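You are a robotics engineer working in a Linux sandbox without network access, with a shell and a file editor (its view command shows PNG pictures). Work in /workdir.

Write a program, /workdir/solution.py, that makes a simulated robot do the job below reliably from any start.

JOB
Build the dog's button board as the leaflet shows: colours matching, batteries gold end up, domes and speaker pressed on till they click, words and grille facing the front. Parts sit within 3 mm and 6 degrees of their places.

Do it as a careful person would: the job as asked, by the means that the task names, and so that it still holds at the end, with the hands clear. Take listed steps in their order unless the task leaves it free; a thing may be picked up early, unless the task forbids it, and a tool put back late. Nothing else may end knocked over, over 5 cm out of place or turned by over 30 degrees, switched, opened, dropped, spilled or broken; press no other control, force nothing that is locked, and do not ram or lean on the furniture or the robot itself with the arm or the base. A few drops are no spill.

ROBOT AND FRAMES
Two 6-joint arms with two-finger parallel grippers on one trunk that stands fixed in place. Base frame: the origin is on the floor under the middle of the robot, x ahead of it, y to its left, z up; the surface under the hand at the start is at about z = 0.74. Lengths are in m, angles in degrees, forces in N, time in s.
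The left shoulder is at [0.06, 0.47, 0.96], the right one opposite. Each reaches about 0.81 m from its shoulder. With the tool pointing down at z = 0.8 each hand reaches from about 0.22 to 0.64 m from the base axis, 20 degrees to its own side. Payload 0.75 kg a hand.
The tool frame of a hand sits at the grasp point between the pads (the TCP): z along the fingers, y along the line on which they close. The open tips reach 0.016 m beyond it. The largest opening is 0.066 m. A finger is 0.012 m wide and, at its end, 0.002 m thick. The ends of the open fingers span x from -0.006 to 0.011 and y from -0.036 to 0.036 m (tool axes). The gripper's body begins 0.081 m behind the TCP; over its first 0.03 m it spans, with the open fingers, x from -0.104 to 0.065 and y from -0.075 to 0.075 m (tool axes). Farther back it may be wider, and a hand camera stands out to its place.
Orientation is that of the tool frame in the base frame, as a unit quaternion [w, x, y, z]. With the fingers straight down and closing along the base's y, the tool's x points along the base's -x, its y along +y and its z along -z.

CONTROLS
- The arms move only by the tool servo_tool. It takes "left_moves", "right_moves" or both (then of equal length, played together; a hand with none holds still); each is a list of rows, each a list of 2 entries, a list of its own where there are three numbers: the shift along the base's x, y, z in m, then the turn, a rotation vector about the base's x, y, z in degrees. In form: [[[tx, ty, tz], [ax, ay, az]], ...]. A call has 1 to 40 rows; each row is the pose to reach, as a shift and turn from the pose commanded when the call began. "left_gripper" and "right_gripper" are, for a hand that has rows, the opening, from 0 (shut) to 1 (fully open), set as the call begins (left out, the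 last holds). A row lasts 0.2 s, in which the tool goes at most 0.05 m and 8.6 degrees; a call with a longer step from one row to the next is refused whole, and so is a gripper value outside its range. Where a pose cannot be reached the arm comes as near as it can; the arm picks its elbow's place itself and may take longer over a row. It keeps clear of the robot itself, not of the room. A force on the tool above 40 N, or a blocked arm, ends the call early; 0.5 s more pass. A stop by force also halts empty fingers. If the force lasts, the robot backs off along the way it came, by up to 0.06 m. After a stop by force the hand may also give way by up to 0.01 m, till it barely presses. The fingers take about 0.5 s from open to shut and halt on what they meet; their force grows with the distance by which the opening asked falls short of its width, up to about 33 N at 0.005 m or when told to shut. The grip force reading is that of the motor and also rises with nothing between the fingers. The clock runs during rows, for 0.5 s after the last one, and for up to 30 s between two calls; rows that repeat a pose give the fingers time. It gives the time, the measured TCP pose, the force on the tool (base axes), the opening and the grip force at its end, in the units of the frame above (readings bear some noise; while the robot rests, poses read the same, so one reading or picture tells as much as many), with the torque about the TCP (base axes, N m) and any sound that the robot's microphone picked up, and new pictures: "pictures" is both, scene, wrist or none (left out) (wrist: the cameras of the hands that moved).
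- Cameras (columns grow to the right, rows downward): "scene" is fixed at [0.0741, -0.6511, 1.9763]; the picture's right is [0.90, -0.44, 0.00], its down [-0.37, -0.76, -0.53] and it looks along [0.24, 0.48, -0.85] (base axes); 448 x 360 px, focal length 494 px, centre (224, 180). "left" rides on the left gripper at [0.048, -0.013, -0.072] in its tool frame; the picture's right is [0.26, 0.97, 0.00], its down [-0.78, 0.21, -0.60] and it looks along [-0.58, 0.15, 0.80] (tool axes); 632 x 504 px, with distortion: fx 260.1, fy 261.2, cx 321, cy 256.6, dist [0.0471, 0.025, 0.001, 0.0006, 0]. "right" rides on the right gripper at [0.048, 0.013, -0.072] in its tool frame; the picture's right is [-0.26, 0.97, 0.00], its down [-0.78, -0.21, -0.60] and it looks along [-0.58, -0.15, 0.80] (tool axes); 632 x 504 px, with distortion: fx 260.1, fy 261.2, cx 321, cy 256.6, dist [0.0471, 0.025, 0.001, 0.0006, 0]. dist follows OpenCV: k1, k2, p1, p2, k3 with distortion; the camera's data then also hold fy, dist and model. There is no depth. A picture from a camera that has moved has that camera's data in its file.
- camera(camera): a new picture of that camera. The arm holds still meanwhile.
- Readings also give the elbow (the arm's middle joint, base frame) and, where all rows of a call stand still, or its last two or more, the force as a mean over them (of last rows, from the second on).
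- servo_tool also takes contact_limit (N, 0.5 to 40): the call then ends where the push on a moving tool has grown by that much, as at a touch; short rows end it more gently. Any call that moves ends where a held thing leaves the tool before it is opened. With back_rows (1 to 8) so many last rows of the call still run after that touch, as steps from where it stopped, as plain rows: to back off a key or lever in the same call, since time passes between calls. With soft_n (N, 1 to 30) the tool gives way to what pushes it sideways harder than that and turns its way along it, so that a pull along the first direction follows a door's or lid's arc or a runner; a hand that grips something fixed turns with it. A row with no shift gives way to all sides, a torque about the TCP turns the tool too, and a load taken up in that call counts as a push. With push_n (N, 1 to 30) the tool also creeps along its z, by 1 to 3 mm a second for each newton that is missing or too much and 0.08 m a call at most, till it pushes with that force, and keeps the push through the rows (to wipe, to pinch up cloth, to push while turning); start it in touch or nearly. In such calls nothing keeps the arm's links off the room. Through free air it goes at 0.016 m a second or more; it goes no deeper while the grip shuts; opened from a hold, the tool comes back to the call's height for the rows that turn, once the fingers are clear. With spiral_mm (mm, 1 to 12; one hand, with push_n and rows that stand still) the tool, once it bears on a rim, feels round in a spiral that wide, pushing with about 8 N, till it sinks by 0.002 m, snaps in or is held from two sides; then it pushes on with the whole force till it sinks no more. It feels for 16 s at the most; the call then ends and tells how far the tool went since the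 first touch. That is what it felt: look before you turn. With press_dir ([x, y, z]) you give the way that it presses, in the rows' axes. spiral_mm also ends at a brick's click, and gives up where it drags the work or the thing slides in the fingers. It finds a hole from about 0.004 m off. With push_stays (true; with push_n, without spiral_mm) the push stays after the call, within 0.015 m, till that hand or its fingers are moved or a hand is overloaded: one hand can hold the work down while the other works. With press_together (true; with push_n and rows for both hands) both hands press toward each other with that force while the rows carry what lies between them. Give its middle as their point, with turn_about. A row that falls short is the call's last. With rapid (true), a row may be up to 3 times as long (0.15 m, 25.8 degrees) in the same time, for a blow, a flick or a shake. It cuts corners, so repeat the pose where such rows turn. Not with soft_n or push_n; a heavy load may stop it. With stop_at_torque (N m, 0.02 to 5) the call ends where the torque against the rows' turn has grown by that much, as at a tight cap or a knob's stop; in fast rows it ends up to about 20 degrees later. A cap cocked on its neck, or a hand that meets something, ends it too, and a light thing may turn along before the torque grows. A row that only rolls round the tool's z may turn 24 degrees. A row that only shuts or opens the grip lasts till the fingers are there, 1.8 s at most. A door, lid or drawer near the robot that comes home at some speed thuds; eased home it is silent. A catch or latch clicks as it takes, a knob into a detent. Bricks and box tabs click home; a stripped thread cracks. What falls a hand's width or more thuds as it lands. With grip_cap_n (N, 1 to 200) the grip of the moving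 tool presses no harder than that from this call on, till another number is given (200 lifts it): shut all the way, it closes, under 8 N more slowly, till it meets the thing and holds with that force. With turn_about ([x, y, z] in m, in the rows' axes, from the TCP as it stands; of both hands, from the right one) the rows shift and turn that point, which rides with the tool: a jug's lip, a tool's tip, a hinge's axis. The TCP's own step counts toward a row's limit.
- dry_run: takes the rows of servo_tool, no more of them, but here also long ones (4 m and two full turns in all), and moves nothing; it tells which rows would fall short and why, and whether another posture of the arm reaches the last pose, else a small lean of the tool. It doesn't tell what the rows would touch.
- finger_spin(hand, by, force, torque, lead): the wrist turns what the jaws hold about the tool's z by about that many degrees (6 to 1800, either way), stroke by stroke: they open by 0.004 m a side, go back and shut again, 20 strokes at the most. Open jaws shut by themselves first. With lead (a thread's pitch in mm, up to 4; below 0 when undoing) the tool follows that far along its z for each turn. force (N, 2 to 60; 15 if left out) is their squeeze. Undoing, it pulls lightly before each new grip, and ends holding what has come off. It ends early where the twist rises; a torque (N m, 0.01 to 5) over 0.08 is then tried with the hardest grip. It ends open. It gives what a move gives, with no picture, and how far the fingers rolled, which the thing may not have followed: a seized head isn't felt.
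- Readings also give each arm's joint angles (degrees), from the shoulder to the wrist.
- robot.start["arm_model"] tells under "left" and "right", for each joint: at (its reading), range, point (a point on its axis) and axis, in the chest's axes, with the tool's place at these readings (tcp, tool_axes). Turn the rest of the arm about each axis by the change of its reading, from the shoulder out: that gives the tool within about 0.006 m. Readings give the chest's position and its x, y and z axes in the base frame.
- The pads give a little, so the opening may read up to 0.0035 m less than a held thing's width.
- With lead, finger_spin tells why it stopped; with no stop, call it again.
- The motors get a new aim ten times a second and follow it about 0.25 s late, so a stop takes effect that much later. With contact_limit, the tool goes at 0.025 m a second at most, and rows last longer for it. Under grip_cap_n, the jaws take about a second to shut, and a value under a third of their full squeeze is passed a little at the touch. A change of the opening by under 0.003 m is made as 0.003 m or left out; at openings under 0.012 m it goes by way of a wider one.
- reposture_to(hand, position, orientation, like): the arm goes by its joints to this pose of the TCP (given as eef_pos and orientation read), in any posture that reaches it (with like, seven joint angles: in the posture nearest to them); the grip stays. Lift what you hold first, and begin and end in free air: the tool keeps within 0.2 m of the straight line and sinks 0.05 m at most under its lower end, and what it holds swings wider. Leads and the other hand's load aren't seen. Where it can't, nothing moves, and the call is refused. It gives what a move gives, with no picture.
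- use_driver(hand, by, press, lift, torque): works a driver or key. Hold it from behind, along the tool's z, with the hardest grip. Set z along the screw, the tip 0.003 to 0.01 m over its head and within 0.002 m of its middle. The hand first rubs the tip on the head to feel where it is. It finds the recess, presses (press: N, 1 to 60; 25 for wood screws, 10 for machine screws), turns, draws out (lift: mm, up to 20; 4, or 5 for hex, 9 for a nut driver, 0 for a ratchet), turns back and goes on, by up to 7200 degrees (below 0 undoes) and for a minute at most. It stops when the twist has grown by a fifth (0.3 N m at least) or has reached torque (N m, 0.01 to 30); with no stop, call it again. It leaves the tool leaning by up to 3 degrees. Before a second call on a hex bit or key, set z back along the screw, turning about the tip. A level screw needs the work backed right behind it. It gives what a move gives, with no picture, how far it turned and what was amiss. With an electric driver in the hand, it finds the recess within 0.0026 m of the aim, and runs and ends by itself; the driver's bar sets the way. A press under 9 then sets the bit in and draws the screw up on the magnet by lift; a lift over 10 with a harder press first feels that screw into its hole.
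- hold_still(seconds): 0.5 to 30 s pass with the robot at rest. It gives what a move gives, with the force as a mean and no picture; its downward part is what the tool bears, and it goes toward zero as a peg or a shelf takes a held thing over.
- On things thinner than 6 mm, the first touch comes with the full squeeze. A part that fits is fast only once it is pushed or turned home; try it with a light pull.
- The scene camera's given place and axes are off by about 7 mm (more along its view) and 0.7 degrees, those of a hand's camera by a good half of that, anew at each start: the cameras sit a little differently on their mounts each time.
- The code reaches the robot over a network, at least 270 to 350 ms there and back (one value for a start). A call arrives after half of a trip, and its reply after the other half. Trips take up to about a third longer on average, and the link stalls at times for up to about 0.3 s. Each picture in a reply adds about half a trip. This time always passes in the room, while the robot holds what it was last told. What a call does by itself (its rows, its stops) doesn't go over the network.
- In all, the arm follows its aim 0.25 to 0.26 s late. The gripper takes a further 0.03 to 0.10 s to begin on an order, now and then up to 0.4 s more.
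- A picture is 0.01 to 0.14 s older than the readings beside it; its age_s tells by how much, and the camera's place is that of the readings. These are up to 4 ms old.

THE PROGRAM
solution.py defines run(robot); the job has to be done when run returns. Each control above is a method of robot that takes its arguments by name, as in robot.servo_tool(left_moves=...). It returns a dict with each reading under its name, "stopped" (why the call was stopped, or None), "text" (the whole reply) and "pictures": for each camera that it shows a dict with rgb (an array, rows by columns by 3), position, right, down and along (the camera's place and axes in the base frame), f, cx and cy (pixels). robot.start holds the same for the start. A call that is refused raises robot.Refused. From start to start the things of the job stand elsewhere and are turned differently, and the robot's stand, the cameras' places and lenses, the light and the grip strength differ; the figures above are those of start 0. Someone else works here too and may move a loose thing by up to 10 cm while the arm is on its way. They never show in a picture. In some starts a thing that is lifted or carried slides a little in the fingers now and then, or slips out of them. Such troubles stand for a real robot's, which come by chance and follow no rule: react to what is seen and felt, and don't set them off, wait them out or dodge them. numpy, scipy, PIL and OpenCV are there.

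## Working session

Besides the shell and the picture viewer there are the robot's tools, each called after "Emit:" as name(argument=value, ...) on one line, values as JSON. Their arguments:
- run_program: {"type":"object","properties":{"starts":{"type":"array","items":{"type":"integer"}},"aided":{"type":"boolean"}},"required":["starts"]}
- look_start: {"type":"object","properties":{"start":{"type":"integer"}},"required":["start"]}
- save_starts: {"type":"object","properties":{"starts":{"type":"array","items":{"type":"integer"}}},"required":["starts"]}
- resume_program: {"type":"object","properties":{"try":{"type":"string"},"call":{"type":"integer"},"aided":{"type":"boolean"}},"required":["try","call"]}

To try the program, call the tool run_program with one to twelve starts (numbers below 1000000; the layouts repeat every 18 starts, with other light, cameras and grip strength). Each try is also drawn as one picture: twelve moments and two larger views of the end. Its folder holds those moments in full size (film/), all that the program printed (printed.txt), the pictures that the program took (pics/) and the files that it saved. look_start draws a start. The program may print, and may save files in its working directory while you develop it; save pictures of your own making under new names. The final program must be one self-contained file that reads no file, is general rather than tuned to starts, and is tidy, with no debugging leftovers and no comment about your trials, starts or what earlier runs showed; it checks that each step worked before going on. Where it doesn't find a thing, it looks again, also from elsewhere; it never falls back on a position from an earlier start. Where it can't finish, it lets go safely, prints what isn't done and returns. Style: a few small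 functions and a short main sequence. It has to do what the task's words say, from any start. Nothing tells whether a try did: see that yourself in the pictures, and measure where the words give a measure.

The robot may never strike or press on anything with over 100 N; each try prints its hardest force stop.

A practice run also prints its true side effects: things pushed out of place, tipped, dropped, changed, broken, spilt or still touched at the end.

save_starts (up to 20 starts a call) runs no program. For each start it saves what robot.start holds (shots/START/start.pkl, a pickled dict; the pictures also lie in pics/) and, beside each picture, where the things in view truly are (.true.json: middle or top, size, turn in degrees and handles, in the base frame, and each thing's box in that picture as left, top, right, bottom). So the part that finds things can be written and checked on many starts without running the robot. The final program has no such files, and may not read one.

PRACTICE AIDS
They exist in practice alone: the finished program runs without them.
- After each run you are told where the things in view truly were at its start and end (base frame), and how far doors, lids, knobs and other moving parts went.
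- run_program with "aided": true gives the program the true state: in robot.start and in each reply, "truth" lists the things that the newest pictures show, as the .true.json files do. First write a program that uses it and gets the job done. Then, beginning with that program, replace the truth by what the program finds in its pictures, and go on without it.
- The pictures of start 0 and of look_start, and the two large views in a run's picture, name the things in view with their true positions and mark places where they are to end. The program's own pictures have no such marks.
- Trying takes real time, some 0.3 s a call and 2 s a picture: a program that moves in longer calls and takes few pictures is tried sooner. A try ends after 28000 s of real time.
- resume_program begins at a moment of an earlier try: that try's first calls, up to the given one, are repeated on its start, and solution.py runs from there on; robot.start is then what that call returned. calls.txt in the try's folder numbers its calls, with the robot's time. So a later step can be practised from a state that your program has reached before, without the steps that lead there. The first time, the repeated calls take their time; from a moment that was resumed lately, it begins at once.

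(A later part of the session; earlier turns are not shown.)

```bash
cd /workdir; cat src/e_things.py
```

```text
# ---------------------------------------------------------------- the parts

# Each part has its origin in the middle of its foot, z up its axis and x towards its back.
SOLIDS = {"base": rings((27, 0), (27, 16), (22.3, 21)),
          "battery": rings((7.75, 0), (7.75, 27)),
          "dome": rings((27, 0), (27, 18), (23, 22)),
          "speaker": block((-14, 14), (-45, 45), (0, 46), 14)}
BASE_BODY, COLLAR = rings((26.85, 0.5), (26.85, 15.5)), rings((22.3, 16), (22.3, 20.5))
GOLD_CAP, NUB = rings((7.6, 18), (7.6, 26)), rings((3.0, 26), (3.0, 27))
RADIUS = {"base": 25, "battery": 8, "dome": 25, "speaker": 17}
UPRIGHT, LYING, ON_END = np.eye(4), turn(Y, -90), turn(X, 90)
SPEAKER_TOPS = [(UPRIGHT, 46, (28, 90)), (LYING, 28, (46, 90)), (ON_END, 90, (28, 46))]
WORDS = dict(zip(COLOURS, ("WALK", "TREAT", "PLAY", "YARD", "WATER", "BED")))


@dataclass(eq=False)
class Thing:
    kind: str
    colour: str
    pose: np.ndarray
    fitted: bool = False        # it sits in its place on the board

    def __str__(self):
        return f"{self.colour} {self.kind}"

    @property
    def solid(self):
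        return apply(self.pose, SOLIDS[self.kind])

    @property
    def middle(self):
        return apply(self.pose, SOLIDS[self.kind][:, 2].max() * np.array([0, 0, 0.5]))[0]

    @property
    def upright(self):
        return self.pose[2, 2] > 0.9

    @property
    def freedom(self):
        """How far a guess at its pose on the table may be off; a battery may stand on the tray."""
        standing = self.kind != "speaker" and self.upright
        return 6, 6, 3 * (standing and self.kind == "battery"), 0, 0, 10 * (not standing)

    def overlaps(self, other):
        return norm((self.middle - other.middle)[:2]) < sum(RADIUS[t.kind] for t in (self, other)) - 1


def traces(thing, shot, pose):
    """The edges that a part should show: points, normals, and the colour that ends there."""
    eye = apply(inv(pose), shot.pose[:3, 3])[0]
    if thing.kind == "dome":
        yield *shot.outline(apply(pose, SOLIDS["dome"])), thing.colour
    elif thing.kind == "base":
        body = np.maximum(BASE_BODY, [-99, -99, BOARD_TOP - SOCKET_FLOOR]) if thing.fitted else BASE_BODY
        (outer, out), (inner, into) = shot.outline(apply(pose, body)), shot.outline(apply(pose, COLLAR))
        between = shot.project(outer)[:, None] - shot.project(inner)
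        beyond, within = (between * into).sum(2).max(1) > 2.5, (between * out[:, None]).sum(2).min(0) > 2.5
        yield outer[beyond], out[beyond], thing.colour
        yield inner[within], -into[within], thing.colour
    elif thing.kind == "battery":
        yield *shot.outline(apply(pose, GOLD_CAP)), "gold"
        if eye[2] > 0.5 * norm(eye):
            points, normals = shot.outline(apply(pose, NUB))
            yield points[::2], -normals[::2], "gold"
        else:
            points, normals = shot.outline(apply(pose, SOLIDS["battery"]))
            bare = apply(inv(pose), points)[:, 2] < 16
            yield points[bare], normals[bare], "white"
    else:
        box = SOLIDS["speaker"]
        for axis in (X, Y, Z):
            side = np.clip(eye[axis], box[:, axis].min(), box[:, axis].max())
            if abs(eye[axis] - side) > 0.2 * norm(eye):
                points, normals = shot.outline(apply(pose, box[box[:, axis] == side]))
                high = points[:, 2] > apply(pose, box)[:, 2].min() + 12
                yield points[high], normals[high], "white"


def fit(thing, shots, spread, reach=6):
    """Move a part's pose onto the edges in the pictures. Returns the share of them met in each."""
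    start, shares = thing.pose, []
    for reach in (reach, 3, 2):
        seen, pose = [], thing.pose
        for shot in shots:
            if shot.sees(thing.middle[None])[0]:
                parts = [(points, normals, *shot.edges(points, normals, colour, reach))
                         for points, normals, colour in traces(thing, shot, pose) if len(points)]
                points, normals, pixels, found = map(np.concatenate, zip(*parts))
                visible = shot.sees(points)
                if visible.mean() > 0.6:
                    keep = found & visible
                    seen.append((shot, apply(inv(pose), points[keep]), normals[keep], pixels[keep], visible.sum()))
        if sum(len(entry[1]) for entry in seen) < max(12, 0.3 * sum(entry[-1] for entry in seen)):
            return np.zeros(len(seen))

        def misses(pose):
            return [((shot.project(apply(pose, points)) - pixels) * normals).sum(1)
                    for shot, points, normals, pixels, _ in seen]

        thing.pose = moved(start, solve(lambda v: np.concatenate(misses(moved(start, v))) / (reach / 3), spread))
        shares = [(abs(miss) < 1.2).sum() / entry[-1] for miss, entry in zip(misses(thing.pose), seen)]
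    return np.array(shares)


def colours_at(shots, points):
    """The colours of a set of points in each picture that shows them all."""
    return [shot.sample(shot.project(points)[None])[0] for shot in shots if shot.sees(points).all()]


def lying_battery(shots, cap):
    """Guesses at a battery that lies with its gold end here, the brightest body first."""
    guesses = [shift(*cap) @ turn(Z, yaw) @ LYING @ shift(z=-22) for yaw in range(0, 360, 20)]
    body = block((7, 7), (-3, 3), (3, 15), 3)
    whiteness = [np.sum([np.percentile(seen.min(1), 20) for seen in colours_at(shots, apply(pose, body))])
                 for pose in guesses]
    return [Thing("battery", "gold", guesses[k]) for k in np.argsort(whiteness)[:-4:-1]]


def resting(kind, way, x, y, yaw=0.0):
    """The pose of a part that rests on the table in this way, with its middle over x, y."""
    points = apply(way, SOLIDS[kind])
    return shift(x, y, TABLE) @ turn(Z, yaw) @ shift(*-points[:, :2].mean(0), -points[:, 2].min()) @ way


def guesses(shots):
    """Parts that the patches of colour in the pictures might be."""
    for shot, colour in product(shots, COLOURS):
        for middle, narrow, wide, _ in shot.blobs(colour, TABLE + 11):
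            if 36 < narrow < 66 and 46 < wide < 85:
                yield from (Thing(kind, colour, shift(*middle[:2], TABLE)) for kind in ("dome", "base"))
    for shot, (way, height, size) in product(shots, SPEAKER_TOPS):
        for middle, *sides, yaw in shot.blobs("white", TABLE + height):
            if (abs(np.subtract(sides, size) - 6) < 10).all():
                yield Thing("speaker", "white", resting("speaker", way, *middle[:2], yaw + 90))
    for shot in shots:
        for middle, narrow, wide, _ in shot.blobs("gold", TABLE + 25):
            if 5 < narrow < 20 and wide < 26:
                yield Thing("battery", "gold", shift(*middle[:2], TABLE))
    for shot in shots:
        for middle, narrow, wide, _ in shot.blobs("gold", TABLE + 9):
            if 5 < narrow < 18 and 11 < wide < 24:
                yield from lying_battery(shots, middle - [0, 0, 1.3])


def top_matches(thing, shots):
    """Whether the top is as it should be: a dome's has its colour, a base's has not."""
    tops = colours_at(shots, apply(thing.pose, rings((17, 21))))
    coloured = [np.mean(tint(top[None], thing.colour) > 0.25 * top.max(1)) > 0.6 for top in tops]
    return thing.kind not in ("base", "dome") or (3 * sum(coloured) > len(tops)) == (thing.kind == "dome")


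def detect(shots, known=()):
    """The loose parts that at least two of the pictures agree on, apart from those known."""
    found, sure = [], list(known)
    for thing in guesses(shots):
        if not any(thing.overlaps(other) for other in sure):
            near = sorted((shot for shot in shots if shot.sees(thing.middle[None])[0]),
                          key=lambda shot: norm(shot.pose[:3, 3] - thing.middle))[:9]
            shares = fit(thing, near, thing.freedom)
            if (shares > 0.55).sum() >= max(2, len(shares) / 2) and top_matches(thing, near):
                found.append((shares.sum() / (len(shares) + 1), thing))
                sure += [thing] * bool(found[-1][0] > 0.62)
    things = list(known)
    for _, thing in sorted(found, key=lambda entry: -entry[0]):
        alike = sum(str(other) == str(thing) for other in things)
        if alike < (6 if thing.kind == "battery" else 1) and not any(map(thing.overlaps, things)):
            things.append(thing)
    return things[len(known):]


def lettering(word):
    """A rough picture of a word, cut to its letters."""
    ink = cv2.putText(np.zeros((100, 400), np.uint8), word, (20, 75), cv2.FONT_HERSHEY_SIMPLEX, 2, 255, 9)
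    x, y, width, height = cv2.boundingRect(ink)
    return ink[y:y + height, x:x + width].astype(np.float32)


def read_word(dome, shots):
    """Turn a dome's pose to suit the word on its top. Returns whether that could be read."""
    face = block((22, -22), (22, -22), (22, 22), 0.4)
    inside, inks = norm(face[:, :2], axis=1) < 21.5, []
    for shot in shots:
        eye = apply(inv(dome.pose), shot.pose[:3, 3])[0] - [0, 0, 22]
        if eye[2] > 0.35 * norm(eye) and shot.sees(apply(dome.pose, rings((19, 22)))).all():
            rgb = shot.sample(shot.project(apply(dome.pose, face))[None])[0]
            inks.append(norm(rgb - np.median(rgb[inside], axis=0), axis=1) * inside * eye[2] / (eye @ eye))
    if not inks:
        return False
    ink = np.sum(inks, axis=0).reshape(111, 111).astype(np.float32)
    ink = np.clip(3 * ink / np.percentile(ink, 97) - 1, 0, 1)

    def turned(angle):
        return cv2.warpAffine(ink, cv2.getRotationMatrix2D((55, 55), -float(angle), 1), ink.shape)

    angle = max(np.arange(-90, 90, 0.5), key=lambda a: (np.diff(turned(a).sum(1)) ** 2).sum())
    level = turned(angle)
    rows = level.sum(1) > 0.25 * level.sum(1).max()
    word = level[rows][:, slice(*np.flatnonzero(level[rows].sum(0) > 2)[[0, -1]])]
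    pattern = cv2.resize(lettering(WORDS[dome.colour]), word.shape[::-1], interpolation=cv2.INTER_AREA)
    ahead, reverse = (np.corrcoef(cv2.GaussianBlur(w, (0, 0), 1.5).ravel(), pattern.ravel())[0, 1]
                      for w in (word, word[::-1, ::-1].copy()))
    if max(ahead, reverse) < 0.3:
        return False
    dome.pose = dome.pose @ turn(Z, angle + 180 * (reverse > ahead))
    return True


def landmarks(shot, board, sockets, things, window):
    """Numbers and pixels of the sockets' discs, then of the things, that a picture shows well."""
    for colour, middle in discs(shot):
        if norm(middle - apply(board, sockets[colour])[0]) < window:
            pixel = disc_pixel(shot, colour, middle)
            if pixel is not None:
                yield list(sockets).index(colour), pixel
    for number, thing in enumerate(things, len(sockets)):
        thing = replace(thing)
        if shot.sees(thing.solid).all() and fit(thing, [shot], (6, 6, 0, 0, 0, 0)).sum() > 0.85:
            yield number, shot.project(thing.middle)


def calibrate(arms, shots, board, sockets, things, window):
    """Find the arms' errors and the board's pose that make all the pictures agree."""
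    seen = [(shot, list(landmarks(shot, board, sockets, things, window))) for shot in shots]
    seen = [(shot, *map(np.array, zip(*marks))) for shot, marks in seen if marks]
    middles = np.reshape([thing.middle for thing in things], (-1, 3))

    def misses(v):
        errors = dict(zip(arms, (v[6:24], v[24:42])))
        points = np.vstack([apply(moved(board, v[:6]), np.array(list(sockets.values()))),
                            middles + v[42:].reshape(-1, 3)])
        return np.concatenate([shot.project(points[numbers], shot.placed(errors[shot.arm])) - pixels
                               for shot, numbers, pixels in seen]).ravel() * 12 / window

    arm_spread = [0.7, 0.5, 0.4, 2.5, 2, 3] + [4, 4, 4, 0.3, 0.3, 0.3] + [2, 2, 2, 0.3, 0.3, 0]
    v = solve(misses, [20, 20, 0.3, 0, 0, 5] + 2 * arm_spread + len(things) * [10, 10, 0])
    arms[0].errors, arms[1].errors = v[6:24], v[24:42]
    for shot in shots:
        shot.pose = shot.placed(shot.arm.errors)
    return moved(board, v[:6])
```

```bash
cd /workdir; cat src/f_plan.py src/g_moves.py
```

```text
# ---------------------------------------------------------------- room to move

CELL = 2.0
GRID = np.stack(np.meshgrid(np.arange(100, 940, CELL), np.arange(-660, 760, CELL), indexing="ij"), -1)
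MARGINS = (0, 2, 5, 9, 14)
PALM = np.vstack([block((-35, 20), (-75, 75), (-73, -97), 15), block((38, 65), (-26, 26), (-70, -95), 14),
                  block((-104, -60), (-22, 22), (-88, -135), 15), block((-38, 38), (-38, 38), (-100, -230), 26)])


def hand(opening):
    return np.vstack([*fingers(opening), PALM])


def raise_to(heights, points):
    """Enter a convex body into a height map."""
    hull = cv2.convexHull(np.round((points[:, 1::-1] - GRID[0, 0, ::-1]) / CELL).astype(np.int32))
    inside = cv2.fillConvexPoly(np.zeros(heights.shape, np.uint8), hull, 1) > 0
    heights[inside] = np.maximum(heights[inside], points[:, 2].max())


def fixtures(board, leaflet):
    """Heights of the table, the robot's stand, the board and the leaflet that leans behind it."""
    local = (GRID - leaflet[:2, 3]) @ leaflet[:2, :2]
    heights = TABLE + np.clip(1.6 * (local[..., 0] + 5), 0, 330) * (abs(local[..., 1]) < 212)
    heights[GRID[..., 0] < 178] = 836
    heights[np.hypot(GRID[..., 0] - 60, abs(GRID[..., 1]) - 470) < 110] = 1000
    raise_to(heights, apply(board, BOARD))
    return heights


def average(shots, images, points):
    """For each point, the mean of the images at its pixels; NaN where no picture shows it."""
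    total = np.zeros((len(points), 2))
    rows = np.resize(points, (len(points) // 1000 + 1, 1000, 3))
    for shot, image in zip(shots, images):
        image = np.dstack([image * shot.clear, shot.clear]).astype(np.float32)
        total += shot.sample(shot.project(rows), image).reshape(-1, 2)[:len(points)]
    return total[:, 0] / np.where(total[:, 1] > 0.5, total[:, 1], np.nan)


def find_leaflet(shots, board):
    """The pose of the leaflet's foot, from its white edge behind the board."""
    xs, ys = np.arange(104, 220), np.arange(-300, 301, 4)
    points = apply(board, np.array(list(product(xs, ys, [0]))))
    light = average(shots, [tint(shot.rgb, "white") for shot in shots], points).reshape(len(xs), -1)
    edge = light[4:] > 1.15 * light[:-4]
    fronts = xs[2 + (edge & (light[4:] > 1.1)).argmax(0)]
    left, right = (np.median(fronts[abs(ys - y) < 70]) for y in (100, -100))
    foot = np.interp(ys, (-300, 300), (2 * right - left, 2 * left - right))
    along = (edge & (abs(xs[2:-2, None] - foot) < 6)).any(0)
    cover = np.convolve(along, np.ones(103), "same")
    if cover.max() < 60:
        raise Trouble("the leaflet was not found")
    middle = np.median(ys[cover == cover.max()])
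    return board @ shift((left + right) / 2, middle) @ turn(Z, np.degrees((right - left) / 200))


def find_clutter(shots, board, leaflet, things):
    """Where the table is bare, and the heights of what stands on it besides the parts."""
    greys, colours = [], []
    for shot in shots:
        light, coloured = shot.rgb.max(-1), np.ptp(shot.rgb, axis=-1) > 0.27 * shot.rgb.max(-1)
        odd, coloured = np.uint8(coloured | (light < 0.6) | (light > 1.35)), np.uint8(coloured)
        for thing, mask in product(things, (odd, coloured)):
            shot.blank(mask, 1.15 * (thing.solid - thing.middle) + thing.middle)
        shot.blank(coloured, apply(board, BOARD))
        greys.append(1 - odd)
        colours.append(coloured)
    cells, heights = np.dstack([GRID, np.full(GRID.shape[:2], TABLE)]), fixtures(board, leaflet)
    grey = average(shots, greys, cells.reshape(-1, 3)).reshape(heights.shape)
    bare = cv2.medianBlur(np.uint8(grey > 0.4), 5) > 0
    across, along = np.moveaxis(apply(inv(board), cells)[..., :2], -1, 0)
    edge = next(x for x in range(-150, -400, -2) if bare[(abs(across - x) < 2) & (abs(along) < 300)].mean() < 0.2)
    solid = ~bare & (across > edge + 4) & (heights == TABLE)
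    clutter = TABLE + solid * np.where(np.isnan(grey), 120, 7)
    for height in range(12, 130, 12):
        solid[solid] = average(shots, colours, cells[solid] + [0, 0, height]) > 0.7
        body = cv2.morphologyEx(np.uint8(solid), cv2.MORPH_OPEN, None)
        clutter = np.maximum(clutter, cv2.dilate(body, None, iterations=height // 30) * (TABLE + height + 12))
    patches = cv2.connectedComponents(np.uint8(bare & (across > edge) & (heights == TABLE)), connectivity=4)[1]
    beside = patches[(np.hypot(across, along) < 250) & (patches > 0)]
    return np.isin(patches, beside), clutter


class Terrain:
    """A height map that tells how much room the hand has."""

    def __init__(self, heights):
        self.heights = heights
        sizes = [1 + 2 * round(margin / CELL) for margin in MARGINS]
        self.levels = [cv2.dilate(np.float32(heights), cv2.getStructuringElement(cv2.MORPH_ELLIPSE, (s, s))).ravel()
                       for s in sizes]

    def room(self, poses, points, headroom=np.inf):
        """The widest margin that points of the tool keep at each pose; -1 where they touch."""
        world = apply(poses.astype(np.float32), points.astype(np.float32))
        i, j = (np.clip(((world[..., k] - GRID[0, 0, k]) / CELL + 0.5).astype(int), 0, GRID.shape[k] - 1)
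                for k in (X, Y))
        cells, room = i * GRID.shape[1] + j, np.full(poses.shape[:-2], -1.0)
        for margin, level in zip(MARGINS, self.levels):
            room[(world[..., 2] > level[cells] + np.minimum(margin, headroom)).all(-1)] = margin
        return room


def raised(arm, pose, height, back=0.0):
    """The pose higher up, drawn towards the shoulder by back and as far as the reach demands."""
    wrist = pose[:3, 3] - HAND * pose[:3, 2] + [0, 0, height] - arm.shoulder
    out = norm(wrist[:2])
    limit = np.sqrt(max(596 ** 2 - wrist[2] ** 2, 0))
    return shift(*wrist[:2] * (min(out - back, limit) / out - 1), height) @ pose


def route(arm, terrain, end, points):
    """The lowest clear way to a pose: up, across and down."""
    start = arm.tool()
    halfway = arm.path(start, end, 10)
    halfway = halfway[len(halfway) // 2]
    for margin in (14, 5):
        for height, back in sorted(product((0, 15, 30, 50, 75, 105, 140, 190), (0, 70, 150)), key=sum):
            level = min(start[2, 3], end[2, 3]) + height
            stops = [raised(arm, pose, max(level - pose[2, 3], 0), b)
                     for pose, b in ((start, 0), (halfway, back), (end, 0))]
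            way = np.concatenate([arm.path(*stops[:2], 12), arm.path(*stops[1:], 12)])
            q = arm.joints(way)
            if abs(np.diff(q, axis=0)).max() < 30 and terrain.room(way, points).min() >= margin:
                return stops + [end]
    raise Trouble("there is no clear way to a place")


def lookout(arm, terrain, target, distance, azimuth, tilt, ray):
    """A clear pose, near the one asked for, whose camera has the target at `ray` degrees from the fingers."""
    options = np.array(list(product((1, 1.2, 1.45), range(-60, 61, 15), range(-10, 41, 5), (0, 15, 28))))
    scale, more_swing, more_tilt, more_ray = options.T
    sight = turn(Y, -np.minimum(ray + more_ray, 40))[:, :3, 2] * (distance * scale)[:, None]
    poses = (shift(*target) @ downward(azimuth + more_swing, tilt + more_tilt)
             @ shift(*(np.array([-48, 0, 72]) - sight).T))
    cost = 60 * (scale - 1) + abs(more_swing) / 2 + abs(more_tilt) + more_ray / 2
    reachable = ~np.isnan(arm.joints(poses)[:, 0])
    poses, cost = poses[reachable], cost[reachable]
    clear = terrain.room(poses, hand(OPEN)) >= 14
    if not clear.any():
        raise Trouble("there is no place to look from")
    return poses[clear][cost[clear].argmin()]


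# ---------------------------------------------------------------- choosing grips

PAD = shift(-2.5, 0, -13)       # the tool, from the middle of the fingertips
GRIP_HEIGHTS = {"base": [12.5], "battery": [21.0, 14.0], "dome": [10.0]}
WAYS = {"base": [UPRIGHT], "dome": [UPRIGHT], "battery": [UPRIGHT, LYING],
        "speaker": [UPRIGHT, ON_END, inv(ON_END)]}


@dataclass
class Move:
    arm: Arm
    grip: np.ndarray        # the tool's pose in the part's frame
    width: float
    target: np.ndarray      # the part's pose where it is let go
    final: bool
    cost: float


def grips(kind):
    """Poses of the tool in a part's frame, and the part's width between the fingers."""
    if kind != "speaker":
        tilts = range(-150, 151, 5) if kind == "battery" else range(-45, 51, 5)
        height, azimuth, tilt = np.array(list(product(GRIP_HEIGHTS[kind], range(0, 360, 10), tilts))).T
        poses = shift(z=height) @ downward(azimuth, tilt) @ PAD
        return poses, np.full(len(poses), np.ptp(SOLIDS[kind][:, 0]))
    offset, azimuth, tilt = np.array(list(product((-30, -15, 0, 15, 30), (90, -90), range(-180, 180, 10)))).T
    across_faces = shift(0, offset, 27) @ downward(azimuth, tilt) @ PAD
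    across_height = shift(0, offset, 23) @ turn(Y, 90) @ downward(azimuth, tilt) @ PAD
    return np.concatenate([across_faces, across_height]), np.repeat([28.0, 46.0], len(offset))


def jaws(width):
    """How far to open for a part of this width."""
    return min(width + 14, OPEN)


def effort(arm, terrain, tools, width):
    """How awkward each pose of the tool is for an arm; inf where it is out of reach or touches."""
    q, costs = arm.joints(tools), np.full(len(tools), np.inf)
    reachable = np.flatnonzero((q[:, 2] > LOWEST[2] + 2) & (abs(q[:, 5]) < 160))
    for k in np.array_split(reachable, 1 + len(reachable) // 2000):
        palm = terrain.room(tools[k], PALM)
        k, palm = k[palm >= 5], palm[palm >= 5]
        tips = terrain.room(tools[k], np.vstack(fingers(jaws(width))), headroom=0.5)
        stretch, lean = np.clip(48 - q[k, 2], 0, None) / 10, 3 * (1 + tools[k, 2, 2])
        costs[k] = np.where(tips >= 2, stretch + lean + abs(q[k, 5]) / 300 + 8 / (palm + 3) + 6 / (tips + 3), np.inf)
    return costs


def efforts(arms, terrain, places, poses, widths):
    """The effort for each place of a part, each arm and each grip."""
    costs = np.full((len(places), len(arms), len(poses)), np.inf)
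    upwards = np.einsum("pi,gij->pgj", places[:, 2, :3], poses[:, :3, :3])
    for width in set(widths):
        p, g = np.nonzero((upwards[..., Z] < -0.45) & (abs(upwards[..., Y]) < 0.22) & (widths == width))
        tools = places[p] @ poses[g]
        keys = (tools.reshape(-1, 16) @ np.sqrt(np.arange(2, 18))).round(6)
        _, first, same = np.unique(keys, return_index=True, return_inverse=True)
        for a, arm in enumerate(arms):
            costs[p, a, g] = effort(arm, terrain, tools[first], width)[same]
    pads = (poses @ inv(PAD))[:, :3, 3]
    return costs + abs(pads[:, 1]) / 100 + (pads[:, 2].max() - pads[:, 2]) / 20


def free_spots(bare, heights, size, arms):
    """Places with room for a part: many between the arms, and a few nearer to each."""
    room = CELL * cv2.distanceTransform(np.uint8(bare & (heights <= TABLE)), cv2.DIST_L2, 5)
    reach = np.array([norm(GRID - arm.shoulder[:2], axis=-1) for arm in arms])
    spots = []
    for distance in [reach.max(0)] * 14 + [abs(reach[0] - 480), abs(reach[1] - 480)] * 3:
        merit = np.where(room > size + 4, 2 * np.minimum(room, size + 14) - distance, -np.inf)
        if merit.max() > -np.inf:
            spots.append(GRID.reshape(-1, 2)[merit.argmax()])
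            room[norm(GRID - spots[-1], axis=-1) < 22] = 0
    return spots


def plan(bench, thing, goals, extra=0.0, relay=True):
    """The next move on a part's cheapest way to one of the goals, by way of the table if need be."""
    poses, widths = grips(thing.kind)
    terrain = bench.terrain(thing)
    picking = efforts(bench.arms, terrain, thing.pose[None], poses, widths)[0]
    onward = efforts(bench.arms, terrain, goals, poses, widths)
    onward += np.reshape(extra, (-1, 1, 1))
    places = goals
    if relay and (picking + onward).min() > 8:
        ways = WAYS[thing.kind][:1 if thing.upright else None]
        spots = free_spots(bench.bare, terrain.heights, 48 if thing.kind == "speaker" else RADIUS[thing.kind] + 2, bench.arms)
        yaws = range(0, 360, 20 if thing.kind == "speaker" else 10)
        rests = np.array([resting(thing.kind, way, *spot, yaw) for way, spot, yaw in product(ways, spots, yaws)])
        staging, direct = efforts(bench.arms, terrain, rests, poses, widths), onward
        for _ in range(3):
            to_go = 3 + (staging + onward.min(0)).min((1, 2), keepdims=True)
            onward = np.concatenate([direct, staging + to_go])
        places = np.concatenate([goals, rests])
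    total = picking + onward
    p, a, g = np.unravel_index(total.argmin(), total.shape)
    return Move(bench.arms[a], poses[g], widths[g], places[p], p < len(goals), total[p, a, g])
```

```bash
cd /workdir; cat src/h_bench.py src/dev_log.py src/x3.py; cat tmp/off.py tmp/lp.py tmp/lg.py
```

```text
# ---------------------------------------------------------------- the work bench

# Views for the left arm, mirrored for the right: x and y from the board, distance, azimuth, tilt, ray.
BOARD_VIEWS = [(-21, 0, 300, 40, 0, 30), (-21, 0, 260, 5, -5, 38), (-21, 0, 230, -15, 15, 8),
               (-21, 0, 250, -45, 28, 8), (-21, 0, 280, -45, -20, 40), (-21, 0, 250, -80, 20, 8),
               (-21, 0, 250, -95, 0, 36), (-21, 0, 260, -145, -15, 8)]
TABLE_VIEWS = [(-200, 40, 280, -20, -20, 12), (-190, 130, 260, 15, 5, 10), (-200, 230, 300, -10, -20, 12),
               (-190, 300, 260, 10, 0, 14), (-190, 400, 300, -25, -20, 12), (-70, 370, 280, 20, -20, 12),
               (-60, 220, 260, 0, -15, 12), (50, 250, 280, 10, 0, 10), (110, 380, 300, -20, -15, 14)]
SEATS = {"base": 0.0, "battery": 6.0, "dome": 16.0}     # a part's foot above its socket's floor
SLOT = np.array([78.15, 0.0, SOCKET_FLOOR - TABLE])


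class Bench:
    """The two arms, and what is known of the table before them."""

    def __init__(self, robot):
        self.arms = [Arm(robot, side) for side in ("left", "right")]
        self.busy = set(self.arms)
        self.things, self.leaflet = [], None
        self.heights = np.full(GRID.shape[:2], TABLE + 210)
        for arm in self.arms:
            arm.reset()

    def terrain(self, *without):
        heights = self.heights.copy()
        for thing in self.things:
            if thing not in without:
                raise_to(heights, thing.solid)
        return Terrain(heights)

    def park(self, arm):
        home = shift(330, arm.shoulder[1], 1030) @ downward(0, 0)
        arm.move(*route(arm, self.terrain(), home, hand(OPEN)), step=40)
        self.busy.discard(arm)

    def go(self, arm, pose, terrain, points, **options):
        """Take one arm to a pose, with the other out of its way."""
        for other in self.busy - {arm}:
            self.park(other)
        self.busy.add(arm)
        arm.trim = np.zeros(6)
        return arm.move(*route(arm, terrain, pose, points), step=40, **options)

    def snap(self, arm):
        arm.rest(pictures="wrist")
        shot = Shot(arm)
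        if self.leaflet is not None:
            shot.blank(shot.clear, apply(self.leaflet, LEAFLET))
        return shot

    def look(self, arm, target, distance, azimuth, tilt, ray):
        terrain = self.terrain()
        pose = lookout(arm, terrain, target, distance, azimuth, tilt, ray)
        self.go(arm, pose, terrain, hand(OPEN), opening=OPEN)
        return self.snap(arm)

    def tour(self, views):
        """Pictures from both hands of the places round the board."""
        shots = []
        for arm, side in zip(self.arms, (1, -1)):
            for x, y, distance, azimuth, tilt, ray in views:
                with suppress(Trouble):
                    target = apply(self.board, np.array([x, side * y, 0]))[0]
                    shots.append(self.look(arm, target, distance, side * azimuth, tilt, ray))
        return shots

    def find_board(self):
        for distance, y, x in product((380, 440), (70, -60, 200), (490, 400, 580)):
            with suppress(Trouble):
                found = spot_board(self.look(self.arms[0], np.array([x, y, TABLE]), distance, -15, 15, 8))
                if found:
                    return found
        raise Trouble("the board was not found")

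    def survey(self):
        """Look the table over, calibrate the arms on it, and find the parts."""
        self.board, self.sockets = self.find_board()
        self.heights = np.maximum(fixtures(self.board, self.board @ shift(120)), TABLE + 100)
        shots = self.tour(BOARD_VIEWS + TABLE_VIEWS)
        for window in (40, 8):
            self.board = calibrate(self.arms, shots, self.board, self.sockets, [], window)
        leaflet = find_leaflet(shots, self.board)
        for shot in shots:
            shot.blank(shot.clear, apply(leaflet, LEAFLET))
        self.things = detect(shots)
        marks = [thing for thing in self.things if thing.kind in ("base", "dome")]
        board = calibrate(self.arms, shots, self.board, self.sockets, marks, 6)
        self.board, self.leaflet = board, board @ inv(self.board) @ leaflet
        for thing in self.things:
            fit(thing, shots, thing.freedom)
            if thing.kind == "dome":
                read_word(thing, shots)
        self.bare, clutter = find_clutter(shots, self.board, self.leaflet, self.things)
        self.heights = np.maximum(clutter, fixtures(self.board, self.leaflet))

    def seats(self, thing):
        """The poses in which a part would be in its place."""
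        if thing.kind == "speaker":
            return self.board[None] @ shift(*SLOT)
        taken = [other.pose[:3, 3] for other in self.things if other.fitted and other.kind == thing.kind]
        seats = [self.board @ shift(*socket) @ shift(z=SEATS[thing.kind])
                 for colour, socket in self.sockets.items() if thing.colour in (colour, "gold")]
        yaws = [0] if thing.kind == "dome" else range(0, 360, 10)
        return np.array([seat @ turn(Z, yaw) for seat in seats for yaw in yaws
                         if all(norm(seat[:3, 3] - place) > 20 for place in taken)])


import pickle as _pickle, time as _time
_f = open('dbg.txt', 'w')
np.set_printoptions(precision=1, suppress=True, linewidth=220)
def dbg(*a): _f.write(' '.join(str(x) for x in a) + '\n'); _f.flush()
LOG = []
class Spy:
    def __init__(s, robot): s.r = robot; s.start = robot.start; s.Refused = robot.Refused; LOG.append(('start', {}, robot.start))
    def __getattr__(s, n):
        def f(**kw):
            o = getattr(s.r, n)(**kw); LOG.append((n, kw, o)); return o
        return f
def dump(extra=None): _pickle.dump((LOG, extra), open('log.pkl', 'wb'))
def run(robot):
    robot = Spy(robot)
    try: main(robot)
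    finally: dump()
def truth(arm, name, near):
    T=[t for t in arm.reply.get('truth') or [] if name in t['name']]
    if T:
        t=min(T,key=lambda t:norm(np.array(t['centre'])*1000-near));return np.array(t['centre'])*1000,[v for k,v in t.items() if 'yaw' in k or 'turn' in k]
def note(tag,arm,pose):
    dbg('  ',tag.ljust(8),len(LOG)-1,'miss',gap(pose,arm.tool()),'F',arm.force,'open',round(arm.opening,1),arm.reply['stopped'] or '',[l for l in arm.reply['text'].split('\n') if 'sound' in l or 'went' in l or 'click' in l])
def pick(b,thing,m):
    arm=m.arm
    b.go(arm,raised(arm,thing.pose@m.grip,45),b.terrain(),hand(OPEN),opening=OPEN)
    shot=b.snap(arm);p0=thing.pose
    sh=fit(thing,[shot],np.multiply(thing.freedom,(1,1,0,1,1,1)),10);dbg('   look',sh,gap(p0,thing.pose))
    goal=thing.pose@m.grip
    note('hover',arm,raised(arm,goal,45))
    arm.creep(raised(arm,goal,14),opening=jaws(m.width));note('near',arm,raised(arm,goal,14))
    arm.creep(goal);note('at',arm,goal)
    arm.rest(4,opening=0);note('shut',arm,goal)
    held=inv(arm.tool())@thing.pose;held[1,3]=inv(m.grip)[1,3]
    arm.move(raised(arm,goal,35),step=12)
    return inspect(b,arm,thing,held)
def inspect(b,arm,thing,held):
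    shot=b.snap(arm);thing.pose=arm.tool()@held
    sh=fit(thing,[shot],(3,3,3,3,3,0),10);new=inv(arm.tool())@thing.pose
    dbg('   inhand',len(LOG)-1,sh,gap(held,new),'open',round(arm.opening,1))
    return new
DEPTH={'base':7,'battery':15,'dome':5,'speaker':7}
def place(b,thing,m,held):
    arm=m.arm;seat=shift(z=-3)@m.target if m.final else m.target;d=DEPTH[thing.kind]*m.final
    pts=np.vstack([hand(m.width),apply(held,SOLIDS[thing.kind][::3])])
    b.go(arm,raised(arm,seat@inv(held),d+30),b.terrain(thing),pts)
    held=inspect(b,arm,thing,held);at=lambda h:shift(z=d+h)@seat@inv(held)
    note('hover',arm,at(30))
    arm.creep(at(12));note('near',arm,at(12))
    arm.creep(at(4));note('near',arm,at(4))
    arm.creep(at(-d-3),contact_limit=4);note('land',arm,at(-d))
    up=(arm.tool()@held)[2,3]-seat[2,3];spi=False
    if m.final and up>d-2:
        arm.rest(3,push_n=15,spiral_mm=5,press_dir=[0,0,-1]);note('spiral',arm,at(-d));spi=True
    elif m.final:
        arm.rest(8,push_n=15,press_dir=[0,0,-1]);note('push',arm,at(-d));spi=True
    if spi: arm.command=arm.aims([arm.q])[0]
    thing.pose=arm.tool()@held
    arm.rest(3,opening=jaws(m.width));note('open',arm,at(-d))
    arm.move(raised(arm,arm.tool(),45),step=10)
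    arm.reset()
    shot=b.snap(arm);thing.pose=seat;thing.fitted=m.final
    sh=fit(thing,[shot],(3,3,3,3,3,0),6);dbg('   after',len(LOG)-1,sh,gap(seat,thing.pose),truth(arm,thing.kind,thing.middle),truth(arm,'board',thing.middle));thing.pose=seat
def main(robot):
    b=Bench(robot);b.survey();dbg([sum(t.kind==k for t in b.things) for k in SOLIDS],gap(np.eye(4),b.board))
    for kind in ('base','battery','dome'):
        for it in range(3):
            loose=[t for t in b.things if t.kind==kind and not t.fitted and t.upright and t.colour in('red','orange','purple','gold')]
            def goals(t):
                S=b.seats(t)
                if kind=='battery': S=np.array([s for s in S if any(o.fitted and norm(o.pose[:2,3]-s[:2,3])<10 for o in b.things)])
                return shift(z=3)@S
            ms=[(plan(b,t,goals(t)),t) for t in loose];m,t=min(ms,key=lambda e:e[0].cost)
            T=m.target@m.grip
            dbg(t,m.arm.side,m.final,round(m.cost,1),'from',t.middle,'to',T[:3,3],'tilt',np.degrees(np.arccos(-T[2,2])).round(),m.arm.joints(T))
            place(b,t,m,pick(b,t,m))
import sys,pickle,glob,time
exec(''.join(open(f).read() for f in sorted(glob.glob('src/[a-h]_*.py'))))
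np.set_printoptions(precision=1,suppress=True,linewidth=200)
class Fake: pass
def load(run):
    LOG,extra=pickle.load(open(glob.glob(f'runs/{run}*/log.pkl')[0],'rb'))
    r=Fake();r.start=LOG[0][2];arms=[Arm(r,s) for s in('left','right')];shots=[]
    for k,(n,kw,o) in enumerate(LOG[1:]):
        for a in arms:
            if a.side in o.get('pictures',{}) and a.side+'_moves' in kw:
                a.read(o);s=Shot(a);s.k=k+1;s.truth=o.get('truth');s.opening=a.opening;shots.append(s)
    return LOG,extra,arms,shots
def show(s,scale=110): return np.clip(s.rgb*scale,0,255).astype(np.uint8)[:,:,::-1].copy()
def dots(im,px,col,f=1):
    for u in np.reshape(px,(-1,2)): cv2.circle(im,tuple(((u+.5)*f*16-8).astype(int)),12,col,-1,cv2.LINE_AA,4)
def sheet(ims,cols,name='tmp/a.png',f=1):
    h=max(i.shape[0] for i in ims);w=max(i.shape[1] for i in ims);o=np.zeros(((len(ims)+cols-1)//cols*h,cols*w,3),np.uint8)
    for k,i in enumerate(ims): o[k//cols*h:k//cols*h+i.shape[0],k%cols*w:k%cols*w+i.shape[1]]=i
    cv2.imwrite(name,cv2.resize(o,None,fx=f,fy=f,interpolation=cv2.INTER_AREA) if f!=1 else o)
def cached(n):
    A,S,board,sockets,T=pickle.load(open(f'tmp/S{n}.pkl','rb'))
    arms=[Arm.__new__(Arm) for a in A];shots=[Shot.__new__(Shot) for s in S]
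    for a,d in zip(arms,A): a.__dict__=d
    for s,d in zip(shots,S): s.__dict__=d;s.arm=arms[s.arm];s.patches={};s.rgb=s.rgb.astype(np.float32)
    return arms,shots,board,sockets,T
def crop(s,P,r,f=3,scale=110):
    u=s.project(np.array(P,float));M=np.array([[f,0,f*(r-u[0])],[0,f,f*(r-u[1])]],float)
    return cv2.warpAffine(show(s,scale),M,(int(2*r*f),int(2*r*f)),flags=cv2.INTER_CUBIC),(lambda px:(px-u+r)*f)
def dot(im,px,col):
    for u in np.reshape(px,(-1,2)): cv2.circle(im,tuple((u*16).astype(int)),14,col,-1,cv2.LINE_AA,4)
# lp.py run scale cols [crop x0,y0,x1,y1] idx...
import pickle,glob,sys,cv2,numpy as np
LOG,_=pickle.load(open(glob.glob(f'runs/{sys.argv[1]}*/log.pkl')[0],'rb'))
f=float(sys.argv[2]);cols=int(sys.argv[3]);a=sys.argv[4:];box=(0,0,632,504)
if ',' in a[0]: box=list(map(int,a.pop(0).split(',')))
ims=[]
for k in map(int,a):
    for p in LOG[k][2]['pictures'].values():
        im=cv2.resize(p['rgb'][box[1]:box[3],box[0]:box[2],::-1],None,fx=f,fy=f,interpolation=cv2.INTER_CUBIC if f>1 else cv2.INTER_AREA);cv2.putText(im,str(k),(3,16),0,.6,(0,255,255),2);ims.append(im)
h,w=ims[0].shape[:2];o=np.zeros(((len(ims)+cols-1)//cols*h,cols*w,3),np.uint8)
for k,i in enumerate(ims): o[k//cols*h:k//cols*h+h,k%cols*w:k%cols*w+w]=i
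cv2.imwrite('tmp/a.png',o)
import pickle,glob,sys,re,numpy as np
LOG,_=pickle.load(open(glob.glob(f'runs/{sys.argv[1]}*/log.pkl')[0],'rb'))
for k in map(int,sys.argv[2:]):
    n,kw,o=LOG[k]
    print('---',k,n,{a:(len(b) if 'moves' in a else b) for a,b in kw.items()})
    print('\n'.join(l for l in o['text'].split('\n') if not re.match(r'(left_|right_|chest)',l))[:600])
    print([k for k in o if not re.match(r'(left_|right_|chest)',k)])
    if 'truth' in o: print([(t['name'],t['centre']) for t in o['truth'] if t['centre'][2]>0.765])
```

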